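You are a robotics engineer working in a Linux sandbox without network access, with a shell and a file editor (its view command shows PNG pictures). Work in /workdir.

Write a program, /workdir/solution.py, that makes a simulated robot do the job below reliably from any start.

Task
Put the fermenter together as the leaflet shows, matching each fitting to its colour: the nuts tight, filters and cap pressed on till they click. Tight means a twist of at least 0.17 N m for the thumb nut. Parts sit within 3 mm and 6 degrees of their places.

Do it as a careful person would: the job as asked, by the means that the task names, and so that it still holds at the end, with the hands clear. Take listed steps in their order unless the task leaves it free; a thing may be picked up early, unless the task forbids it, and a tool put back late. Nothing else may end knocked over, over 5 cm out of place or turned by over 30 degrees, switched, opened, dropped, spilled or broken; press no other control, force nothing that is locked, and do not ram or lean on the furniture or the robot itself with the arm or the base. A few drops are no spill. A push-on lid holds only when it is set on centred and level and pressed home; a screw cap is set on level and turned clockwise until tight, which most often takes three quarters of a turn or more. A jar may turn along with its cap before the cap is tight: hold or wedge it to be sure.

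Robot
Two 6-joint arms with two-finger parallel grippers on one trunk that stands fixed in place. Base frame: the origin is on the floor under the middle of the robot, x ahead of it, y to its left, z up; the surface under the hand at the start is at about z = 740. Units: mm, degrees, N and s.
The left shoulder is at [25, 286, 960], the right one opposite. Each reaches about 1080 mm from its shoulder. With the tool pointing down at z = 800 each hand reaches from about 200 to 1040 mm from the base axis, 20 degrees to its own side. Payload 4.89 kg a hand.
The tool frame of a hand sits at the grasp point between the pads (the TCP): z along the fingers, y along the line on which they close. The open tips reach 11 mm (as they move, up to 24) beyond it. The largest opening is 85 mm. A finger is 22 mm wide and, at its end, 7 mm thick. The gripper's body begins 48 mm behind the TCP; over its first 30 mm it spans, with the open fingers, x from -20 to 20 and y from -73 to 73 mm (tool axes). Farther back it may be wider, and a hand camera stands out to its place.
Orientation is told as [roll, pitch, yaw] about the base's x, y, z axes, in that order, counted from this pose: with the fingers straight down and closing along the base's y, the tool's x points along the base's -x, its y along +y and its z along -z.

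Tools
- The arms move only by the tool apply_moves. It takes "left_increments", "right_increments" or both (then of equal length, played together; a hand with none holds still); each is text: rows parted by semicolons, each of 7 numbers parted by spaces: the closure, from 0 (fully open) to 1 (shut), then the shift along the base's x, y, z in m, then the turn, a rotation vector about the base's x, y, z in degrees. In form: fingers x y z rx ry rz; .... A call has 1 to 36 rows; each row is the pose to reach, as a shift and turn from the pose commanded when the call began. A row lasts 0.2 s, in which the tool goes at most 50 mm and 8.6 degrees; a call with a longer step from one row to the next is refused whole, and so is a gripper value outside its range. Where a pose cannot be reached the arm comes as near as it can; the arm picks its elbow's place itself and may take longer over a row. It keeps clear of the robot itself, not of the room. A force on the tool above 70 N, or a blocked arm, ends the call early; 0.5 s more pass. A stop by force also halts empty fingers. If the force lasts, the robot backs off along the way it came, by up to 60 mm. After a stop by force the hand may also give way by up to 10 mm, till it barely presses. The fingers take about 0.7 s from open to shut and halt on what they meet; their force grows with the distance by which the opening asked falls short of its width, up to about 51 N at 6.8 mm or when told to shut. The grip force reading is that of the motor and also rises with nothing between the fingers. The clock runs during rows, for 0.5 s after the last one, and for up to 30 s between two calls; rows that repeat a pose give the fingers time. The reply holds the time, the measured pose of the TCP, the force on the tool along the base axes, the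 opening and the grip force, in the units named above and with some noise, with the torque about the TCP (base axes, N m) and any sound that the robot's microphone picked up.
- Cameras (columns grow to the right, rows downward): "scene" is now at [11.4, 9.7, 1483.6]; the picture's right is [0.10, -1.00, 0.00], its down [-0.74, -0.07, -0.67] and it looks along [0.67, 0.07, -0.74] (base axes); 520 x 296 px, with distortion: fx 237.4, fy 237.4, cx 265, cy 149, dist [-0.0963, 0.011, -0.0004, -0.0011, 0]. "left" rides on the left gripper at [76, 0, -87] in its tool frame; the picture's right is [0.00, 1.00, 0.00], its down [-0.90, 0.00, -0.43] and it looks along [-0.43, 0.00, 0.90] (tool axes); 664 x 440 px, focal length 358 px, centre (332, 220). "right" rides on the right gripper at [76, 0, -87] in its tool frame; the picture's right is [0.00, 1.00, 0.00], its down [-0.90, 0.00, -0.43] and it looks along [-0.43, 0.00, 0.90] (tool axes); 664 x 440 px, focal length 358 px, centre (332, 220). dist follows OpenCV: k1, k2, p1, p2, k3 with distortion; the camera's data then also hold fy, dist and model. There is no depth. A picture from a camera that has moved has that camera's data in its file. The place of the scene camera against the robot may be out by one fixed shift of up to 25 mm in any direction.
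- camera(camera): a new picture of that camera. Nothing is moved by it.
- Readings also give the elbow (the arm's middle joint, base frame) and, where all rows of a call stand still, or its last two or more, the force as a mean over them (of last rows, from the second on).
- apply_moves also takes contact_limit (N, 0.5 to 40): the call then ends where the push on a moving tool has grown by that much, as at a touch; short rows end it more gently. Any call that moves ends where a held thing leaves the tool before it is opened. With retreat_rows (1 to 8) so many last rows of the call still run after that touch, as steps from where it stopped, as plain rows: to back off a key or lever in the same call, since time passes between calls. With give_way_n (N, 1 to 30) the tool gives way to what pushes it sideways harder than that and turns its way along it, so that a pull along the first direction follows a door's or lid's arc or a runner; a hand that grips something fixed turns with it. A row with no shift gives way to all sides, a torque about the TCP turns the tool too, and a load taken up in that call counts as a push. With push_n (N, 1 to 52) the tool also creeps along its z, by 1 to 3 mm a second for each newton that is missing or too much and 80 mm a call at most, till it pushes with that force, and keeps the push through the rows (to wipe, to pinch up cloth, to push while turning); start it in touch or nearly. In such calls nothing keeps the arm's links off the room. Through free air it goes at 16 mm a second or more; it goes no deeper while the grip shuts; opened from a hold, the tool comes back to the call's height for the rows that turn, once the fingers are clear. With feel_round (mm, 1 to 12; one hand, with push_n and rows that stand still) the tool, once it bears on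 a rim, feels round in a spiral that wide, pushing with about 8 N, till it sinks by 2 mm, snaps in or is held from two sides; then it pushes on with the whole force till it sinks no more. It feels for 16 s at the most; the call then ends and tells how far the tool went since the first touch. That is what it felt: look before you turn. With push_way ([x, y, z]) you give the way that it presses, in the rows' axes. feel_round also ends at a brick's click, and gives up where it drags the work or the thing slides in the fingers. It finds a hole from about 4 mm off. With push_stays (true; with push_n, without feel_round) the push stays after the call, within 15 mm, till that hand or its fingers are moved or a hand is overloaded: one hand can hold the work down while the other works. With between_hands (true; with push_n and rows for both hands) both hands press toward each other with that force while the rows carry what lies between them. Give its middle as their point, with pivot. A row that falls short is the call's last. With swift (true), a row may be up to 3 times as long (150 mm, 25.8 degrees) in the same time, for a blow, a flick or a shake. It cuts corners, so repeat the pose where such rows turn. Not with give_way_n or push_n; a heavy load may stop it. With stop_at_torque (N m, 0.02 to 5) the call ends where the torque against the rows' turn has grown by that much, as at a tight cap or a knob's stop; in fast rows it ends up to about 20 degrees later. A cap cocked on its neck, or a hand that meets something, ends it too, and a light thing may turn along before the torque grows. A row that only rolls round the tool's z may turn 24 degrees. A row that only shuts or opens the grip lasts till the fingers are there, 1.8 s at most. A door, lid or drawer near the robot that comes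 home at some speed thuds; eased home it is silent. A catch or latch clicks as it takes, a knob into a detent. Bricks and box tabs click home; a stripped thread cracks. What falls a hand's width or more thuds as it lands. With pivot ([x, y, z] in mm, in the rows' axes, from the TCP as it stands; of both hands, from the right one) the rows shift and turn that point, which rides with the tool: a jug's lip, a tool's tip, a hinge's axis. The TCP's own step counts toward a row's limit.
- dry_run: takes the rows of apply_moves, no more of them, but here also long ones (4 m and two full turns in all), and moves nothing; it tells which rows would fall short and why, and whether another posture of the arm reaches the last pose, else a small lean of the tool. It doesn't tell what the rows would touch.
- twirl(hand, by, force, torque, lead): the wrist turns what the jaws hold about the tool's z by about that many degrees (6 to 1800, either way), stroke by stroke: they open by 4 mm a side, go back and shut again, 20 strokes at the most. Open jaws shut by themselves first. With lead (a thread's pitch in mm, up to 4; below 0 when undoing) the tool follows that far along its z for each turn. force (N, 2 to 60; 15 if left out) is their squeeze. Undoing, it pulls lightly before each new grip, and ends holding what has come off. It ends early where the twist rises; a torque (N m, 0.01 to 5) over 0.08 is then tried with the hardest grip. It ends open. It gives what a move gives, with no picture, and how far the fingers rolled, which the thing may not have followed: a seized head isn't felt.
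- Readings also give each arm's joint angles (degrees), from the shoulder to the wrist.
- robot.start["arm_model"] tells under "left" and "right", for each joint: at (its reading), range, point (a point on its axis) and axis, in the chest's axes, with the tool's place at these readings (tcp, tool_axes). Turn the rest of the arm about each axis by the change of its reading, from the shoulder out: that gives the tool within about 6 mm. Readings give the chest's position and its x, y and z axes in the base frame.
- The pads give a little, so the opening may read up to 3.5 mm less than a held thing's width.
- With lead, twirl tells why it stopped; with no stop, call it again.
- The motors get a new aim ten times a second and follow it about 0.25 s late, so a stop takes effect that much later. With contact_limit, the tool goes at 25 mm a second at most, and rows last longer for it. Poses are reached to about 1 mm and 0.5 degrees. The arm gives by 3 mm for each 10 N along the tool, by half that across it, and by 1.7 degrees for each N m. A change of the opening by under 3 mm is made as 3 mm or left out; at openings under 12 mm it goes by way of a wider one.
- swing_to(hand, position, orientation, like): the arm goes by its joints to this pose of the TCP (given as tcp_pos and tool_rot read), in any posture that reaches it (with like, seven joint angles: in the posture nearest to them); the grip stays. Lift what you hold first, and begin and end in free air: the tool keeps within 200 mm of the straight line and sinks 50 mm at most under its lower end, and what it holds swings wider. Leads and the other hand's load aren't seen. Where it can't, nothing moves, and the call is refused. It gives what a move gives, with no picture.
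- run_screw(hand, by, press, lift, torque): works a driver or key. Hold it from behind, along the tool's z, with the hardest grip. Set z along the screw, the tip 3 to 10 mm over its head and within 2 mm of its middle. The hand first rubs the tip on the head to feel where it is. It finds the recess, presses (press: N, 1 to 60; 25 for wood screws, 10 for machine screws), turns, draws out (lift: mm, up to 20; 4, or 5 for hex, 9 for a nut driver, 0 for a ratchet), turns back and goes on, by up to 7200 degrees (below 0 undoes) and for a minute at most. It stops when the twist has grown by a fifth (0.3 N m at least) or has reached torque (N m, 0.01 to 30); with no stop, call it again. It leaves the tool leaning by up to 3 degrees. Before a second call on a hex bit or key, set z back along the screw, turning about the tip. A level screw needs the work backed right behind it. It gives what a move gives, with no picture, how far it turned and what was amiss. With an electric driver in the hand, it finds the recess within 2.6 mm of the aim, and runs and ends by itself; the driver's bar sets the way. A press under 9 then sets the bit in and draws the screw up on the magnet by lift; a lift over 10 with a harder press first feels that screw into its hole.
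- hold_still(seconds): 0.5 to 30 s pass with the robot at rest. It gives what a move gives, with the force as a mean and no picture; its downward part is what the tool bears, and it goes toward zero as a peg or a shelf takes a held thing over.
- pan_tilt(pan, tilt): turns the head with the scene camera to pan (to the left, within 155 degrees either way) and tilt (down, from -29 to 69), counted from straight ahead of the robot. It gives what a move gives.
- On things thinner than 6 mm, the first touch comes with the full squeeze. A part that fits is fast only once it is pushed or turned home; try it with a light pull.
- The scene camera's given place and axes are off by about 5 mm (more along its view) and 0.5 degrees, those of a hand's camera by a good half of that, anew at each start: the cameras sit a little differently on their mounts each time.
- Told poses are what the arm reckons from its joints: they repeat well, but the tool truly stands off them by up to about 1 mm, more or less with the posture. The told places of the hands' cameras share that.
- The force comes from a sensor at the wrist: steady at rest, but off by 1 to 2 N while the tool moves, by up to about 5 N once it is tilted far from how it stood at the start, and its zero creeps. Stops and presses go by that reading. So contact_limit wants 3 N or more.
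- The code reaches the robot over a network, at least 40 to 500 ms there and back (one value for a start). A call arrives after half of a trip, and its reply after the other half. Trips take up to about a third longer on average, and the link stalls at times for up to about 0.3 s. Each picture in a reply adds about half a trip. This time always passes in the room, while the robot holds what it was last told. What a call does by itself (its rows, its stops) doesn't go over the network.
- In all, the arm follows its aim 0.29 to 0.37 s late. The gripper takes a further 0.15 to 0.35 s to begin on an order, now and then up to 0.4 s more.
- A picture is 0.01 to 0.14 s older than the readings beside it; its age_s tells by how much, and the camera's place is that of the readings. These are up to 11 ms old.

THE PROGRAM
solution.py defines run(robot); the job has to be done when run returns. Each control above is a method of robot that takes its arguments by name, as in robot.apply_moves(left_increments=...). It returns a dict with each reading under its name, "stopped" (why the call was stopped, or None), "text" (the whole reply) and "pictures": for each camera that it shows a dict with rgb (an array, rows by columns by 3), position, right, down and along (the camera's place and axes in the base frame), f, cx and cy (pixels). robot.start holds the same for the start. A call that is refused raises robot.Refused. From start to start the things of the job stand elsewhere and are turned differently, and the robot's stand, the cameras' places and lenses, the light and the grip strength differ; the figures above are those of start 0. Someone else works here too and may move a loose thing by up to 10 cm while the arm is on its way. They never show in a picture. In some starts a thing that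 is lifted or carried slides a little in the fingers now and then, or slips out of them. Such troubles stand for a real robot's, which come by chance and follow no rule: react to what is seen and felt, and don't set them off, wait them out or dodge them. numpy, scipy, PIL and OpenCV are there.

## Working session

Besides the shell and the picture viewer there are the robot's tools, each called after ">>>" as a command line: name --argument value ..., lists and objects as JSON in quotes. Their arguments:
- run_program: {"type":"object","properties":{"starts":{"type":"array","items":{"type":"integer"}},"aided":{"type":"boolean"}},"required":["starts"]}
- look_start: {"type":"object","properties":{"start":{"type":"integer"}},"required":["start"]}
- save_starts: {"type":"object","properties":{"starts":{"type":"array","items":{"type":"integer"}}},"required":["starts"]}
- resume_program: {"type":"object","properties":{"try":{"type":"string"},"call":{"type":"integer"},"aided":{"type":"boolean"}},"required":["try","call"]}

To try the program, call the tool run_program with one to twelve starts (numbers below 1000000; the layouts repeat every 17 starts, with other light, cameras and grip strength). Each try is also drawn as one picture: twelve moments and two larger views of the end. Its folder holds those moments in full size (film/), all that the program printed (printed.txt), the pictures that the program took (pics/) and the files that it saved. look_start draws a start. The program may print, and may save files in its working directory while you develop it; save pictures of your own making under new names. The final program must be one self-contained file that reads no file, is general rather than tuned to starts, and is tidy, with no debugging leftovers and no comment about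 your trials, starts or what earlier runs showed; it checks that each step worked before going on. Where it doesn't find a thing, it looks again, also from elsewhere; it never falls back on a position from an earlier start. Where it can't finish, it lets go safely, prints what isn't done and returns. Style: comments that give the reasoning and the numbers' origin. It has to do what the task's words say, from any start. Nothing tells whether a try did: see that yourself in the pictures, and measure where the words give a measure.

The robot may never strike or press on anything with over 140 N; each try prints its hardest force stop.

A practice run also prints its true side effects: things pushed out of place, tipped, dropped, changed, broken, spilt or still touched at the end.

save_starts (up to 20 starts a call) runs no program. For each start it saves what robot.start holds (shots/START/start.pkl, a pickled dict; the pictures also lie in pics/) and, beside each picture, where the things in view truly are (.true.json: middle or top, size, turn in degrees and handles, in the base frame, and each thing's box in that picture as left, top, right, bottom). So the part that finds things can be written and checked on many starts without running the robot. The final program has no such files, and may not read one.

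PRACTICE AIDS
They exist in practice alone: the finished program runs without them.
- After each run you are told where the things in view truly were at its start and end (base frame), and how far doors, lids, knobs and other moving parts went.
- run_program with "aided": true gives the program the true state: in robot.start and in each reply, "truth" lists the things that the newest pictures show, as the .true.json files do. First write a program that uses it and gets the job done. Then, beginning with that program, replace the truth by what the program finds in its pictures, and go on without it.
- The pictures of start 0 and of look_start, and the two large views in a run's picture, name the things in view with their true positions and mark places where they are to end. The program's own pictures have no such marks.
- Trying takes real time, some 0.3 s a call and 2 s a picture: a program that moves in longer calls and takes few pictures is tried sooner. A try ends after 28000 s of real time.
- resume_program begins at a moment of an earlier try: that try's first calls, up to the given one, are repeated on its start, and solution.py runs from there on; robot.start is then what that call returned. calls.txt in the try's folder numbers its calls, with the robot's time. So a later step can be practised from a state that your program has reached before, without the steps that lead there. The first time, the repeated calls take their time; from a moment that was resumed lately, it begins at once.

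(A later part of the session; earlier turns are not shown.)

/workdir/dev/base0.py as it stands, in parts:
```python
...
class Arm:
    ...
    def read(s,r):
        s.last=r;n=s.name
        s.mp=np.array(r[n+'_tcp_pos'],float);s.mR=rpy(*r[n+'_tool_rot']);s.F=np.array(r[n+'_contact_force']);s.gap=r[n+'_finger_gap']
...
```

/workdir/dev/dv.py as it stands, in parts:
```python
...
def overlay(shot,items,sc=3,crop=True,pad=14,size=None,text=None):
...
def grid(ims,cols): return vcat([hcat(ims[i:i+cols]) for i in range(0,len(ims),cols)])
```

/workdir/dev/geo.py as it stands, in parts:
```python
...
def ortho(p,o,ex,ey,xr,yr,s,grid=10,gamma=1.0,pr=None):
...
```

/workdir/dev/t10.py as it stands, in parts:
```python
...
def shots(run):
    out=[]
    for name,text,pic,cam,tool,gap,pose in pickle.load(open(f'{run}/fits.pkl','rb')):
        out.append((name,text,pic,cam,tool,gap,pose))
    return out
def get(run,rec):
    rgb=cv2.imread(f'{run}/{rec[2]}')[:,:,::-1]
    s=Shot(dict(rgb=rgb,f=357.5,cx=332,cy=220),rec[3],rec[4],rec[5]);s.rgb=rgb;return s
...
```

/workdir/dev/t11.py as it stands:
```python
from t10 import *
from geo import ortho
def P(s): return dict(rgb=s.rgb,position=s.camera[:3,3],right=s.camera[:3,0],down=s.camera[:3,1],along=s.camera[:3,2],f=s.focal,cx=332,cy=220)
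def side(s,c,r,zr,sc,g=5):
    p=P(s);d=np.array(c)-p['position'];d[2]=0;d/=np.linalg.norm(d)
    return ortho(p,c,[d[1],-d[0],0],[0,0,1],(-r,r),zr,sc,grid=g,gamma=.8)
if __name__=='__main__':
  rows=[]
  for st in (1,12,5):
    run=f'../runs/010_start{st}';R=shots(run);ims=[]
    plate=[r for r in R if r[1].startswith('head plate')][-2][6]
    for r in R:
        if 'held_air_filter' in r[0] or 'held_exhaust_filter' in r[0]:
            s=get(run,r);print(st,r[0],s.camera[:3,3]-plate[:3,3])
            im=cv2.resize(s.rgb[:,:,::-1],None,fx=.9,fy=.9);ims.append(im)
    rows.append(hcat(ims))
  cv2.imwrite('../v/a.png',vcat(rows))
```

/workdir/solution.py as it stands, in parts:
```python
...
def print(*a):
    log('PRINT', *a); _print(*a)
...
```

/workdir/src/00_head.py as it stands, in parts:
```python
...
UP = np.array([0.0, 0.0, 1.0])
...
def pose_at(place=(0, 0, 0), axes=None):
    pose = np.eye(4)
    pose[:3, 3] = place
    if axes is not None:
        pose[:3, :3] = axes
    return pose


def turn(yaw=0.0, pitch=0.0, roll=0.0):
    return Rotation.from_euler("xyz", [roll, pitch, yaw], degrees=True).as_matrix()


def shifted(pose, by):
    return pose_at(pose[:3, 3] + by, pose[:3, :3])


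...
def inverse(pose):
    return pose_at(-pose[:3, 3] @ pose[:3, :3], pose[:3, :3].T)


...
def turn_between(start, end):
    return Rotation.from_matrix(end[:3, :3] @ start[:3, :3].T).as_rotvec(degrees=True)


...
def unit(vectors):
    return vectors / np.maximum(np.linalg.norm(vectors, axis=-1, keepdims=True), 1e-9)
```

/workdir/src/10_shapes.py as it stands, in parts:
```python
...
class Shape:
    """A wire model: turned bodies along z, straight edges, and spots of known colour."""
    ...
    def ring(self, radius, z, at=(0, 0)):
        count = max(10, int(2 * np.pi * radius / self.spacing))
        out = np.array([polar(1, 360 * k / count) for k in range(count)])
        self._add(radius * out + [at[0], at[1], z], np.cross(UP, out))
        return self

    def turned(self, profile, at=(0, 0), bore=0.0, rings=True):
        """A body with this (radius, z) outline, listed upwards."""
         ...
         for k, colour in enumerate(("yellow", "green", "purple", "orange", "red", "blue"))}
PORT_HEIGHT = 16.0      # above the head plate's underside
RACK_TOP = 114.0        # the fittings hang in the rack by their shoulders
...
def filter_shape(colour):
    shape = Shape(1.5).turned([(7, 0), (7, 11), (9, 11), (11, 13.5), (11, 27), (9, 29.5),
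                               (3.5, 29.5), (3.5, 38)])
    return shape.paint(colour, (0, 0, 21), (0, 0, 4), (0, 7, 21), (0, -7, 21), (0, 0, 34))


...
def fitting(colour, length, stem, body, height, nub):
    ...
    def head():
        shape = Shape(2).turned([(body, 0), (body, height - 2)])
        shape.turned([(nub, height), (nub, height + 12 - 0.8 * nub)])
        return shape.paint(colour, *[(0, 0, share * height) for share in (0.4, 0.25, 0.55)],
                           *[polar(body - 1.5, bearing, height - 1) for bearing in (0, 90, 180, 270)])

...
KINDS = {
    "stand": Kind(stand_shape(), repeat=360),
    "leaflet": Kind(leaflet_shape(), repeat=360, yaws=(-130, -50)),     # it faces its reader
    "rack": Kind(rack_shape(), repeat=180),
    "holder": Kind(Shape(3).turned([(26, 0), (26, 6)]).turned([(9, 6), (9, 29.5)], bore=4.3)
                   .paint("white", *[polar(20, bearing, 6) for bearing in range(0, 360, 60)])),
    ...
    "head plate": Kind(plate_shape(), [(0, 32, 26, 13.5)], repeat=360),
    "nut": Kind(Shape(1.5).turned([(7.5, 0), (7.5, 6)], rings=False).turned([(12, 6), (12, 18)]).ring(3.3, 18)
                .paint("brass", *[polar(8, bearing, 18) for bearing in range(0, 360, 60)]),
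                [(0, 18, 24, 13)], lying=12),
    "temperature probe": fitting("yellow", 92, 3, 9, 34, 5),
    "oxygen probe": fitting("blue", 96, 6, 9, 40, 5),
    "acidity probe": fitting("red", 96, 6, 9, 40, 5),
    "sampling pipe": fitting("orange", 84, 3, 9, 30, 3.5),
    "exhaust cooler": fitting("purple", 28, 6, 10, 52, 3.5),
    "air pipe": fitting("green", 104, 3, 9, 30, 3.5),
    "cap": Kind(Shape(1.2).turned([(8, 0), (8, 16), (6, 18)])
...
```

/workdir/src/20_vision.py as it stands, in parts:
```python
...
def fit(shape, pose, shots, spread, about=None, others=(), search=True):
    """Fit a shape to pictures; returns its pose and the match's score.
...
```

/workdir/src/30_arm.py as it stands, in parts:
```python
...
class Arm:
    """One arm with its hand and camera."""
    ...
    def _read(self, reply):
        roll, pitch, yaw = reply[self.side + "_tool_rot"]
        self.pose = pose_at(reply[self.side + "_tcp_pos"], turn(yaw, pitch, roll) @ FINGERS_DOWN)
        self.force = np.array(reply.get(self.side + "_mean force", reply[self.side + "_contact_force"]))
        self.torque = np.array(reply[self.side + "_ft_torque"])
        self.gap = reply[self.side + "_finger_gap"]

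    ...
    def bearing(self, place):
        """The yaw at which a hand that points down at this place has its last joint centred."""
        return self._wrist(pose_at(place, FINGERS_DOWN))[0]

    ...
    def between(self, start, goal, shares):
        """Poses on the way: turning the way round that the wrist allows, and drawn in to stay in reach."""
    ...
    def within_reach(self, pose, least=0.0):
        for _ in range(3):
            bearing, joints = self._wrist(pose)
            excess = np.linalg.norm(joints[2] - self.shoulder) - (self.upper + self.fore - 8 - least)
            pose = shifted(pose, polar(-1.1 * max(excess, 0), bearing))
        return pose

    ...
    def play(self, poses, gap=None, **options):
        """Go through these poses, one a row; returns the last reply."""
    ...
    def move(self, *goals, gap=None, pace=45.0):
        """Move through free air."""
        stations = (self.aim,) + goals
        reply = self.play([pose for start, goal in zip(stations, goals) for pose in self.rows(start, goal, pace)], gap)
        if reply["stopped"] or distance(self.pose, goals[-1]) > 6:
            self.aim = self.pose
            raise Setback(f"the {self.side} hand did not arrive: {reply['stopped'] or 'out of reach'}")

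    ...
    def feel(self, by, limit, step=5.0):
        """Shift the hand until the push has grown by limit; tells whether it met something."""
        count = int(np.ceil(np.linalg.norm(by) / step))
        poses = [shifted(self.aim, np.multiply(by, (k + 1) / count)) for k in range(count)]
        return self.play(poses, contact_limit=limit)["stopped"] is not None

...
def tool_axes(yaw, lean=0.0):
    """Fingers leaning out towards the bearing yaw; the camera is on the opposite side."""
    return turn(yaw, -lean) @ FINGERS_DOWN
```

```bash
cd /workdir && cat src/00_head.py src/10_shapes.py src/20_vision.py src/30_arm.py > solution.py && cat >> solution.py <<'E'
import sys
def log(*a): pass
def run(robot):
    sys.stdout=open('log.txt','w',buffering=1); np.set_printoptions(precision=1,suppress=True,linewidth=200)
    arm=Arm(robot,'left'); other=Arm(robot,'right'); other.move(other.home)
    def raw(rows,**k):
        try:
            r=robot.apply_moves(left_increments='; '.join(' '.join(f'{v:.5f}' for v in x) for x in rows),**k); arm._read(r)
            print(r['time_s'],r['left_tcp_pos'],r['left_tool_rot'],r['left_finger_gap'],[l for l in r['text'].split('\n') if not l.startswith(('left_','right_','chest','head','time'))],r['stopped'],list(r.get('pictures',{})))
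        except robot.Refused as e: print('REFUSED',e)
    p=np.array([650,300,1080.]);b=arm.bearing(p)
    arm.move(pose_at(p,tool_axes(b+150)))
    raw([[0,0,0,0,0,0,0]])
    raw([[0,0,0,-.0008*k/13,0,0,-300*k/13] for k in range(1,14)],stop_at_torque=.1)
    raw([[.5,0,0,0,0,0,0]]+[[.5,0,0,0,0,0,300*k/13] for k in range(1,14)]+[[.75,0,0,0,0,0,300]])
    raw([[.5,0,0,0,0,0,0]]+[[.5,.001*k/13,0,0,0,0,-300*k/13] for k in range(1,14)]+[[.75,.001,0,0,0,0,-300]])
    arm.aim=arm.pose
    arm.move(pose_at(p,tool_axes(b+50,20)))
    raw([[0,0,0,0,0,0,-100*k/5] for k in range(1,6)],swift=True,stop_at_torque=.1); arm.aim=arm.pose
    raw([[0,0,0,0,0,0,100*k/13] for k in range(1,14)],stop_at_torque=.1); arm.aim=arm.pose
    for lean in (20,40):
      for y in range(60,-61,-20):
        arm.move(pose_at(p,tool_axes(b+y,lean))); arm.play([arm.aim]*2); print(lean,y,arm.force,arm.torque*10)
    arm.move(pose_at((800,300,1080),tool_axes(b)))
    raw([[0,.04*k,0,0,0,0,0] for k in range(1,6)])
    raw([[0,0,0,0,0,0,0]]); raw([[0,-.02,0,0,0,0,0]]); arm.aim=arm.pose
    rng=np.random.default_rng(1)
    for n in range(10):
        p=np.array([rng.uniform(550,780),rng.uniform(0,300),1120.]);g=arm.within_reach(pose_at(p,tool_axes(arm.bearing(p)+rng.uniform(-60,60))))
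        arm.move(g);e=[arm.pose[:3,3]-g[:3,3]]
        g=shifted(g,[*rng.normal(size=2),-40]);arm.play(arm.between(arm.aim,g,np.linspace(0,1,9)[1:]),contact_limit=7);e.append(arm.pose[:3,3]-g[:3,3])
        g=shifted(g,-UP*3);arm.feel([*(-.7*e[-1][:2]*(n%2)),-3],7,1.5);e.append(arm.pose[:3,3]-g[:3,3])
        for _ in range(2): g=shifted(g,-UP*4);arm.feel([0,0,-4],7,2);e.append(arm.pose[:3,3]-g[:3,3])
        print(n%2,*e)
E
```

```text
(no output)
```

>>> run_program --starts '[1]' --aided true

```text
start 1: the program ran to its end; ended at 167 s after 93 calls; force stops 0; side effects: none; picture: runs/011_start1/film.png
truly, at the start (base frame, mm): fermenter stand middle [724.0, 47.0, 817.0], turned -101.0 degrees; glass vessel middle [752.0, 214.0, 795.0], turned -102.0 degrees; baffle cage middle [930.0, 315.0, 790.0], turned -6.0 degrees; stirrer middle [509.0, 152.0, 763.0], turned 113.0 degrees; gasket middle [582.0, 276.0, 750.0], turned 138.0 degrees; head plate middle [716.0, 458.0, 761.0], turned 103.0 degrees; exhaust cooler middle [736.0, -95.0, 876.0], turned -93.0 degrees; acidity probe middle [734.0, -139.0, 836.0], turned -93.0 degrees; sampling pipe middle [732.0, -183.0, 837.0], turned -93.0 degrees; temperature probe middle [730.0, -227.0, 835.0], turned -93.0 degrees; oxygen probe middle [728.0, -270.0, 836.0], turned -93.0 degrees; air pipe middle [725.0, -314.0, 827.0], turned -93.0 degrees; stirrer motor middle [461.0, -446.0, 788.0], turned -171.0 degrees; thumb nut middle [608.0, -252.0, 755.0], turned 31.0 degrees; thumb nut middle [532.0, -131.0, 755.0], turned 144.0 degrees; thumb nut middle [461.0, -148.0, 755.0], turned 52.0 degrees
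truly, at the end (base frame, mm): fermenter stand middle [724.0, 47.0, 817.0], turned -101.0 degrees; glass vessel middle [752.0, 214.0, 795.0], turned -102.0 degrees; baffle cage middle [930.0, 315.0, 790.0], turned -6.0 degrees; stirrer middle [509.0, 152.0, 763.0], turned 113.0 degrees; gasket middle [582.0, 276.0, 750.0], turned 138.0 degrees; head plate middle [716.0, 458.0, 761.0], turned 103.0 degrees; exhaust cooler middle [736.0, -95.0, 876.0], turned -93.0 degrees; acidity probe middle [734.0, -139.0, 836.0], turned -93.0 degrees; sampling pipe middle [732.0, -183.0, 837.0], turned -93.0 degrees; temperature probe middle [730.0, -227.0, 835.0], turned -93.0 degrees; oxygen probe middle [728.0, -270.0, 836.0], turned -93.0 degrees; air pipe middle [725.0, -314.0, 827.0], turned -93.0 degrees; stirrer motor middle [461.0, -446.0, 788.0], turned -171.0 degrees; thumb nut middle [608.0, -252.0, 755.0], turned 31.0 degrees; thumb nut middle [532.0, -131.0, 755.0], turned 144.0 degrees; thumb nut middle [461.0, -148.0, 755.0], turned 52.0 degrees
```

```bash
cd /workdir && cut -c1-420 $(ls -d runs/011*)/log.txt
```

```text
9.9 [650.4, 300.4, 1079.8] [0.0, 0.0, 151.5] 85.0 ["left joints allow a turn about the tool's z of: [320.0, -20.0]"] None []
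13.6 [650.0, 300.5, 1078.9] [-0.2, -0.2, -148.5] 85.0 ["left joints allow a turn about the tool's z of: [20.0, -320.0]"] None []
18.8 [649.9, 300.3, 1079.1] [0.0, -0.2, 151.5] 20.7 ["left joints allow a turn about the tool's z of: [320.0, -20.0]"] None []
24.0 [650.8, 300.1, 1079.0] [0.1, 0.0, -148.6] 20.7 ["left joints allow a turn about the tool's z of: [20.0, -320.0]"] None []
33.3 [650.5, 300.0, 1080.3] [-0.3, -20.0, -48.6] 85.0 ["left joints allow a turn about the tool's z of: [120.0, -230.0]"] None []
36.6 [650.5, 300.0, 1080.2] [-0.2, -19.8, 51.5] 85.0 ["left joints allow a turn about the tool's z of: [230.0, -120.0]"] None []
20 60 [-0.3  0.3  0.2] [-0.2 -0.3 -0.2]
20 40 [0.2 0.2 0.5] [-0.8  0.3 -0.3]
20 20 [-0.6  0.3  0. ] [-0.9 -0.9 -0.6]
20 0 [-0.4 -0.  -0.2] [-0.4 -0.5 -0.2]
20 -20 [0.2 0.3 0.3] [-0.5  0.8 -0.5]
20 -40 [0.4 0.2 0.1] [-0.4  0.6 -0.2]
20 -60 [ 0.7 -0.1 -0.2] [ 0.3  1.5 -0.4]
40 60 [-0.9  0.4  0. ] [-1.  -0.5 -1.1]
40 40 [-0.3  0.5 -0.2] [-1.   0.1 -0.5]
40 20 [-0.5  0.5 -0.1] [-0.5  0.1 -0.6]
40 0 [ 0.3  0.7 -0.5] [-0.6  0.3 -0.2]
40 -20 [-0.1  0.1 -0.6] [-0.7 -0.4 -0.1]
40 -40 [ 0.1 -0.  -0.9] [-0.4  0.3 -0.3]
40 -60 [-0.3 -1.  -0.5] [1.2 0.2 0.5]
85.1 [898.2, 300.2, 1079.2] [0.0, -0.6, 1.2] 85.0 ['left hand out of reach, approached as far as the arm can: row 3 (row 3: joint 3 at its end (1 is at the shoulder); short by 22.0 mm and 0.0 degrees)', "left joints allow a turn about the tool's z of: [170.0, -170.0]"] None []
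86.1 [898.0, 300.4, 1079.0] [0.0, -0.6, 1.2] 84.6 ["left joints allow a turn about the tool's z of: [170.0, -170.0]"] None []
87.1 [877.9, 300.5, 1079.5] [0.0, -0.5, 1.2] 85.0 ["left joints allow a turn about the tool's z of: [170.0, -170.0]"] None []
0 [-0.9 -0.1 -0.5] [-0.2 -0.  -0.8] [-0.2 -0.1 -0.5] [-0.1 -0.2 -0.3] [-0.3 -0.1 -0.7]
1 [-0.3 -0.4 -0.5] [-0.4 -0.  -0.4] [ 0.7  0.1 -0.5] [-0.2  0.1 -0.3] [-0.1 -0.2 -0.5]
0 [-0.1 -0.5 -0.4] [-0.6  0.1 -1. ] [-0.8  0.2 -0.1] [-0.4  0.  -0.4] [-0.6 -0.1 -0.2]
1 [-0.6 -0.  -0.4] [-0.7 -0.5 -0.7] [ 0.2 -0.3 -0.8] [ 0.1 -0.5 -0.3] [ 0.3 -0.4 -0.6]
0 [-0.1 -0.1 -0.3] [-0.4  0.1 -0.6] [ 0.  -0.  -0.4] [-0.3  0.1 -0.7] [-0.2 -0.  -0.7]
1 [-0.5 -0.1 -0.5] [-0.6 -0.6 -0.6] [ 0.6  0.4 -0.5] [ 0.6  0.4 -0.2] [ 0.4  0.5 -0.7]
0 [-0.2 -0.4 -0.4] [-0.2 -0.1 -0.4] [-0.3 -0.3 -0.4] [-0.3 -0.3  0. ] [-0.4 -0.4 -0.2]
1 [-0.6 -0.2 -0.4] [-0.5  0.1 -0.8] [-0.6 -0.3 -0.5] [-0.6 -0.1 -0.1] [-0.3 -0.2 -0.7]
0 [-0.4 -0.1 -1. ] [-0.1 -0.1 -0.7] [ 0.   0.1 -0.4] [ 0.  -0.1 -0.2] [ 0.1 -0.1 -0.1]
1 [-0.7 -0.4 -1. ] [-0.2 -0.6 -1. ] [-0.5  0.3 -0.6] [-0.5 -0.1 -0.5] [-0.5  0.1 -0.6]
```

```bash
cd /workdir && python3 - <<'E'
p='src/10_shapes.py';s=open(p).read()
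s=s.replace("height + 12 - 0.8 * nub","height + 8.3")
s=s.replace("""[(7, 0), (7, 11), (9, 11), (11, 13.5), (11, 27), (9, 29.5),
                               (3.5, 29.5), (3.5, 38)])""","""[(7, 0), (7, 11), (8.4, 11), (10.9, 13.5), (10.9, 26.8), (8.4, 29.3),
                               (3.5, 29.3), (3.5, 37.7)])""")
s=s.replace("turned([(12, 6), (12, 18)]).ring(3.3, 18)","turned([(11.7, 6), (11.7, 18)]).ring(3.3, 18)")
s=s.replace("[(0, 18, 24, 13)], lying=12)","[(0, 18, 23.6, 13)], lying=11.7)")
s=s.replace("PORT_HEIGHT = 16.0 ","PORT_HEIGHT = 16.0 ")
for a in ('92, 3, 9,','96, 6, 9,','84, 3, 9,','104, 3, 9,'): s=s.replace(a,a[:-2]+'8.85,')
open(p,'w').write(s)
E
grep -h "plan stirrer" -A5 runs/010_start{12,5}/log.txt | cut -c1-200 | grep "plan\|hold"; cd dev; cat > t14.py <<'E'
from t10 import *
ims=[]
for st in (1,12,5):
    run=f'../runs/010_start{st}';R=shots(run)
    for i,r in enumerate(R):
        if not r[1].startswith('held') or not any(k in r[1] for k in ('filter','stirrer')): continue
        n=r[1][5:-5];s=get(run,r);sh=KINDS[n].shape;about=s.tool@pose_at((0,0,16))
        (p1,a),(p2,b)=(fit(sh,r[6],[s],d,about) for d in ((1,.4,1,1,1.5,1),(5,.5,5,2,8,2)))
        print(st,r[1],'%.2f %.2f'%(a,b),[(inverse(about)@p@inverse(r[6])@about)[:3,3] for p in (p1,p2)],[turn_between(r[6],p)@about[:3,:3] for p in (p1,p2)])
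        ims.append(overlay(s,[(sh,p2)],size=300,text=r[1]))
cv2.imwrite('../v/a.png',grid(ims,4))
E
python3 t14.py
```

```text
[112 202s] plan stirrer [639.7  20.2 755. ] left cost 5.2 open 19 | yaw -0 lean 30 slack 333 | yaw -52 lean -60 slack 62 [616.  189.4 783.2]
[125 223s]   hold 0.00 0.00 [ 0.  0. -0.] [0. 0. 0.] 8.10 [ 1.  -3.3  1.3]
[84 158s] plan stirrer [ 447.1 -324.1  756.6] left cost 5.4 open 19 | yaw -157 lean 30 slack 49 | yaw 5 lean -60 slack 47 [609.3 138.1 783.7]
[102 192s]   hold 0.00 0.00 [ 0.  0. -0.] [0. 0. 0.] 7.90 [-2.1 -1.6 -0.5]
1 held stirrer 0.69 0.67 0.68 [array([-0.12,  0.04,  0.19]), array([-0.44,  0.04,  0.67])] [array([0.23, 0.02, 0.33]), array([0.37, 0.3 , 0.54])]
1 held exhaust filter 0.62 0.60 0.73 [array([-0.52, -0.07,  0.99]), array([-4.68,  0.27,  5.39])] [array([ 0.06, -0.73,  0.12]), array([-0.13, -2.5 , -0.43])]
1 held air filter 0.62 0.71 0.73 [array([ 0.73, -0.23, -0.53]), array([ 1.33, -0.27, -1.28])] [array([ 0.04, -0.39, -0.01]), array([ 0.16, -0.32,  0.03])]
12 held stirrer 0.00 0.00 0.00 [array([ 0., -0., -0.]), array([ 0., -0., -0.])] [array([0., 0., 0.]), array([0., 0., 0.])]
12 held stirrer 0.00 0.00 0.00 [array([ 0.,  0., -0.]), array([ 0.,  0., -0.])] [array([0., 0., 0.]), array([0., 0., 0.])]
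12 held exhaust filter 0.52 0.47 0.47 [array([ 0.57,  0.07, -0.23]), array([ 0.85,  0.08, -0.61])] [array([-0.12, -0.81, -0.18]), array([-0.17, -0.82, -0.23])]
12 held air filter 0.54 0.55 0.55 [array([-0.21,  0.01,  0.24]), array([-0.34,  0.01,  0.49])] [array([ 0.01,  0.31, -0.02]), array([-0.  ,  1.03, -0.01])]
5 held stirrer 0.00 0.00 0.00 [array([ 0.,  0., -0.]), array([ 0.,  0., -0.])] [array([0., 0., 0.]), array([0., 0., 0.])]
5 held exhaust filter 0.66 0.78 0.79 [array([ 0.09, -0.17,  0.26]), array([-0.11, -0.2 ,  0.52])] [array([ 0.08, -0.74,  0.1 ]), array([ 0.16, -0.83,  0.18])]
5 held air filter 0.65 0.61 0.61 [array([ 0.4 ,  0.02, -0.75]), array([ 0.71,  0.03, -1.15])] [array([-0.01, -0.41, -0.01]), array([-0.04, -0.69, -0.02])]
```

View /workdir/v/a.png

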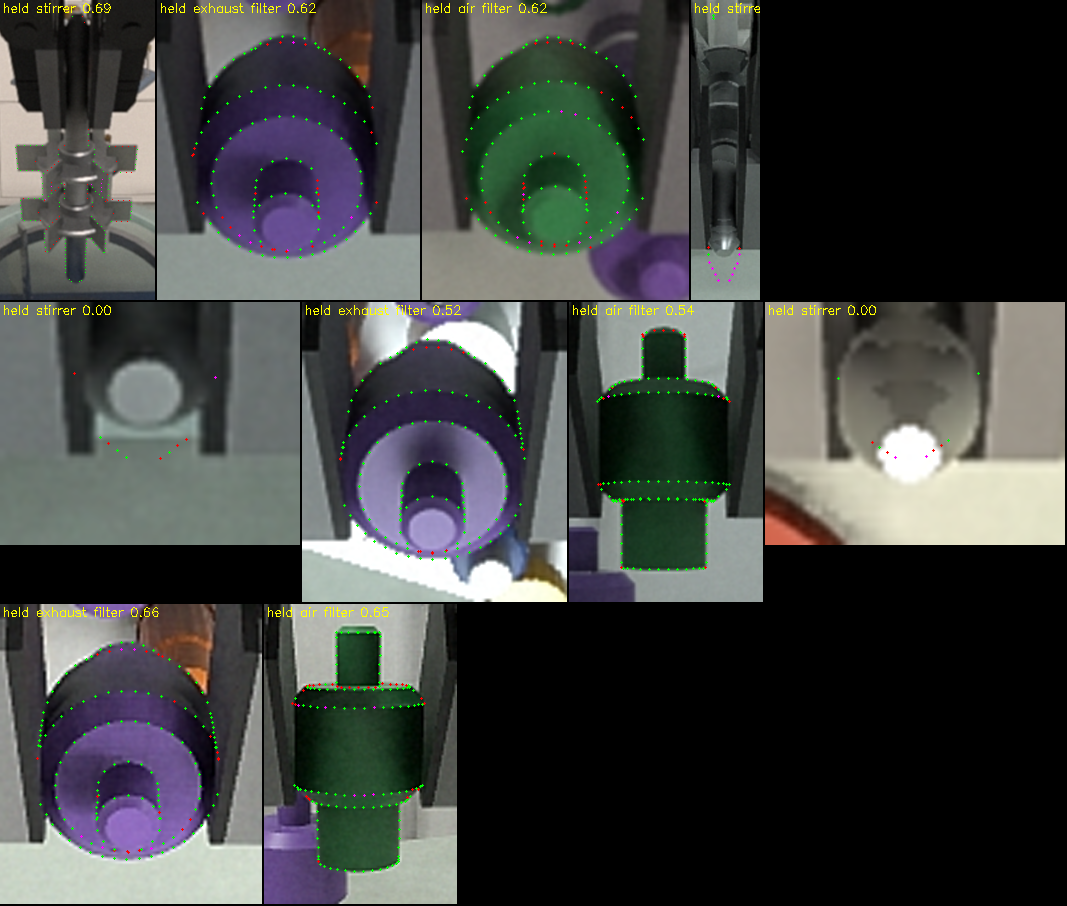

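```bash
cd /workdir/dev; cat > t15.py <<'E'
from t11 import *
ims=[]
for st in (1,12,5):
    run=f'../runs/010_start{st}';R=shots(run);k=0
    for r in R[::-1]:
        if r[1].startswith('stirrer') and r[6][2,2]<.5 and k<2:
            k+=1;s=get(run,r);p=r[6];ax=p[:3,2];d=s.camera[:3,3]-p[:3,3];ey=unit(np.cross(d,ax))
            ims.append(ortho(P(s),p[:3,3],ax,ey,(-6,112),(-24,24),5.5,grid=5,gamma=.8))
cv2.imwrite('../v/a.png',grid(ims,2))
E
python3 t15.py
```

```text
(no output)
```

View /workdir/v/a.png

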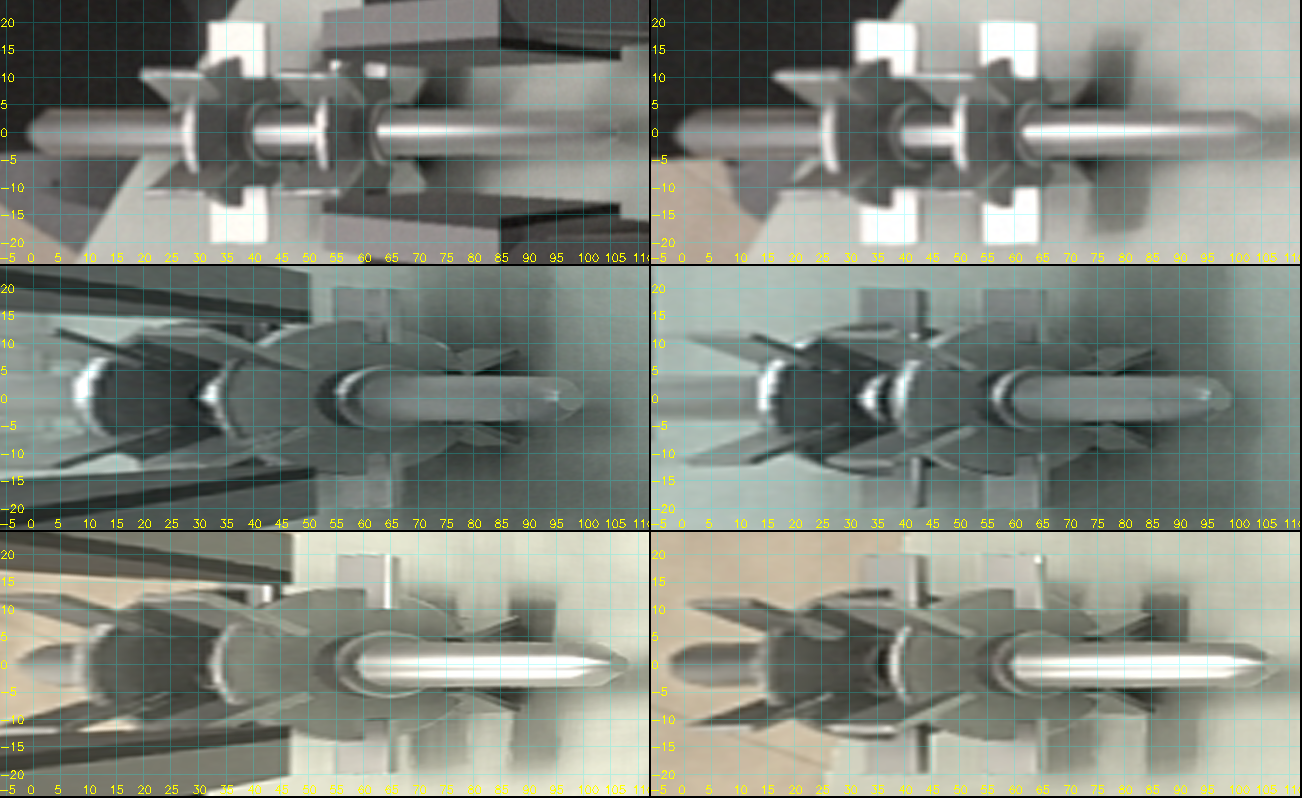

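```bash
cd /workdir; sed -n '/=== step 2/,/=== step 5/p' runs/010_start12/log.txt | cut -c1-170; grep -h "lowered" runs/010_start5/log.txt | head -5; ls v; ls start0/pics
```

```text
[87 163s] === step 2 stirrer real 194
[87 163s] relay stirrer [ 506.  -145.5  754.7] left cost 6.0 open 19 | yaw -117 lean 0 slack 212 | yaw -0 lean 0 slack 240 [693.   20.  754.3]
[90 172s]   refit stirrer 0.64 [-1.  -0.3 -0.4] [ 0.4 -0.2  0.1]
[93 175s]   refit stirrer 0.60 [-0.1 -0.4 -0.4] [ 0.4 -0.2 -0. ]
[98 182s]   gripped 8.10 8 [ 0.3 -0.6  0.2]
[102 190s]   hold 0.00 0.00 [0. 0. 0.] [0. 0. 0.] 8.10 [ 0.1 -0.4 -0.5]
[107 195s]   lowered [0.5 0.5 0.7] [-0.3 -0.8  1.2]
[112 202s]   refit stirrer 0.59 [-0.8 -0.3 -0.1] [ 0.   0.2 -0.1]
[112 202s] plan stirrer [639.7  20.2 755. ] left cost 5.2 open 19 | yaw -0 lean 30 slack 333 | yaw -52 lean -60 slack 62 [616.  189.4 783.2]
[115 206s]   refit stirrer 0.69 [ 0.2 -0.4  0. ] [0.  0.1 0. ]
[118 210s]   refit stirrer 0.56 [0.7 0.5 0.7] [-0.  -0.3  0.3]
[121 215s]   gripped 8.10 8 [-0.2 -0.7  0.1]
[125 223s]   hold 0.00 0.00 [ 0.  0. -0.] [0. 0. 0.] 8.10 [ 1.  -3.3  1.3]
[125 223s]   refit cage 0.00 [0. 0. 0.] [0. 0. 0.]
[127 227s]   lowered [-0.3  0.   9.3] [-0.9 -0.4  2.5]
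[132 235s]   refit stirrer 0.65 [ 0.5  0.7 -0.2] [-0.8 -0.   0. ]
[132 235s]   seated [-0.6  0.2  9.1] 0.87
[132 235s] === step 3 gasket real 249
[132 235s] plan gasket [439.3 242.8 741.8] left cost 1.0 open 25.2 | yaw -10 lean 0 slack 491 | yaw -27 lean 0 slack 299 [616.8 190.  848.4]
[135 240s]   refit gasket 0.86 [ 0.1 -0.4 -0.2] [0. 0. 0.]
[138 244s]   refit gasket 0.75 [ 0.2 -0.  -0.1] [0. 0. 0.]
[144 251s]   gripped 12.70 14.20 [-0.  -0.9 -0.1]
[148 257s]   hold 0.62 0.63 [-0.2  0.4  0.2] [-0.8 -0.7  0.1] 12.70 [-0.2 -1.4  0.2]
[148 257s]   refit vessel 0.68 [-1.   0.5  0.2] [0. 0. 0.]
[150 260s]   lowered [ 0.3 -0.4 -0.7] [0.5 0.8 1.2]
[155 266s]   refit gasket 0.87 [0.1 0.1 0.1] [-0.1 -1.5  0. ]
[155 266s]   seated [ 0.4 -0.3 -0.6] 1.64
[155 266s] === step 4 head plate real 274
[155 266s] plan head plate [492.4 635.4 753.3] left cost 0.7 open 37 | yaw 90 lean 0 slack 440 | yaw -57 lean 0 slack 288 [617.  190.1 858.6]
[158 272s]   refit head plate 0.92 [0.4 0.1 0. ] [0. 0. 0.]
[161 275s]   refit head plate 0.88 [-0.1  0.1 -0.3] [0. 0. 0.]
[166 282s]   gripped 26.00 26 [-0.5 -0.5  1. ]
[171 291s]   hold 0.83 0.83 [ 0.2 -0.  -0.4] [-0.4 -0.2  0.2] 26.00 [ 0.2  0.1 -2.9]
[171 291s]   refit stand 0.42 [-0.2  0.5 -0. ] [ 0.  0. -0.]
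[176 298s]   lowered [0.2 0.1 0.5] [-0.5 -0.1  0.3]
[181 305s]   refit head plate 0.87 [-0.2  0.2  0.4] [ 0.1  0.  -0.1]
[181 305s]   seated [-0.3 -0.1  1. ] 0.12
[181 305s] === step 5 nut real 312
[53 111s]   lowered [ 0.3 -0.1 -0.4] [0.6 0.6 0.1]
[79 151s]   lowered [ 0.8 -0.5  0.8] [-0.2  0.   1.4]
[107 198s]   lowered [0.7 0.1 2.3] [1.5 0.5 2.4]
[131 240s]   lowered [ 0.1 -0.3 -0.4] [-0.8  0.3  1.5]
[157 280s]   lowered [ 0.6  0.  -0.4] [-0.6  0.3  0.9]
a.png
b.png
c.png
m0.png
m1.png
000_left.json
000_left.png
000_right.json
000_right.png
000_scene.json
000_scene.png
```

```bash
cd /workdir/dev; cat > t16.py <<'E'
from t10 import *
ENDS=Shape(.7).turned([(2,0),(4,4)],rings=False).turned([(4,95),(4,99),(1.7,106)],rings=False).ring(2,0).ring(1.7,106)
ims=[]
for run in sorted(glob.glob('../runs/0*/fits.pkl')):
    run=os.path.dirname(run)
    for r in shots(run):
        n=r[1][:-5]
        if n in('stirrer','air filter','exhaust filter') and r[6][2,2]<.5:
            s=get(run,r);p=r[6];sh=KINDS[n].shape;w=48 if n=='stirrer' else 20
            if n=='stirrer': sh=ENDS
            f=p@pose_at(UP*2*w,turn(roll=180))
            a,b=(fit(sh,q,[s],(1,1,0,0,0,0)) for q in (p,f))
            print(run[-11:],r[0],'%.2f %.2f'%(a[1],b[1]),'range %.0f'%np.linalg.norm(s.camera[:3,3]-p[:3,3]))
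            if n=='stirrer': ims.append(overlay(s,[(sh,a[0]),(sh,b[0])],size=260,text='%.2f %.2f'%(a[1],b[1])))
cv2.imwrite('../v/a.png',grid(ims,6))
E
python3 t16.py
```

```text
[ WARN:0@0.211] global loadsave.cpp:275 findDecoder imread_('../runs/008_start1/035_left.png'): can't open/read file: check file path/integrity
Traceback (most recent call last):
  File "/workdir/dev/t16.py", line 9, in <module>
    s=get(run,r);p=r[6];sh=KINDS[n].shape;w=48 if n=='stirrer' else 20
  File "/workdir/dev/t10.py", line 8, in get
    rgb=cv2.imread(f'{run}/{rec[2]}')[:,:,::-1]
        ~~~~~~~~~~~~~~~~~~~~~~~~~~~~~^^^^^^^^^^
TypeError: 'NoneType' object is not subscriptable
```

```bash
cd /workdir/dev; sed -i "s#runs/0\*/fits#runs/01*/fits#" t16.py; python3 t16.py
```

```text
/010_start1 o0035_001_stirrer 0.51 0.19 range 201
/010_start1 o0035_009_exhaust_filter 0.00 0.00 range 440
/010_start1 o0083_022_stirrer 0.58 0.27 range 243
/010_start1 o0086_023_stirrer 0.45 0.16 range 205
/010_start1 o0876_092_exhaust_filter 0.70 0.52 range 229
/010_start1 o0879_093_exhaust_filter 0.75 0.49 range 159
/010_start1 o0903_097_air_filter 0.00 0.01 range 211
/010_start1 o0910_098_air_filter 0.47 0.35 range 273
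/010_start1 o0914_099_air_filter 0.71 0.51 range 214
/010_start1 o0917_100_air_filter 0.76 0.52 range 168
010_start12 o0034_001_stirrer 0.07 0.74 range 203
010_start12 o0037_002_exhaust_filter 0.70 0.46 range 203
010_start12 o0040_004_stirrer 0.00 0.13 range 463
010_start12 o0040_009_exhaust_filter 0.00 0.00 range 563
010_start12 o0090_021_stirrer 0.24 0.75 range 237
010_start12 o0093_022_stirrer 0.10 0.72 range 210
010_start12 o0112_024_stirrer 0.05 0.69 range 231
010_start12 o0115_025_stirrer 0.11 0.42 range 255
010_start12 o0118_026_stirrer 0.17 0.66 range 218
010_start12 o1002_095_exhaust_filter 0.77 0.54 range 212
010_start12 o1005_096_exhaust_filter 0.77 0.50 range 163
010_start12 o1030_100_air_filter 0.64 0.52 range 217
010_start12 o1033_101_air_filter 0.66 0.50 range 161
/010_start5 o0031_002_stirrer 0.53 0.15 range 419
/010_start5 o0031_007_air_filter 0.59 0.49 range 471
/010_start5 o0031_008_exhaust_filter 0.64 0.48 range 535
/010_start5 o0088_020_stirrer 0.70 0.19 range 255
/010_start5 o0091_021_stirrer 0.69 0.25 range 219
/010_start5 o0927_090_exhaust_filter 0.76 0.57 range 213
/010_start5 o0930_091_exhaust_filter 0.78 0.54 range 165
/010_start5 o0958_095_air_filter 0.71 0.59 range 203
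/010_start5 o0961_096_air_filter 0.70 0.52 range 166
```

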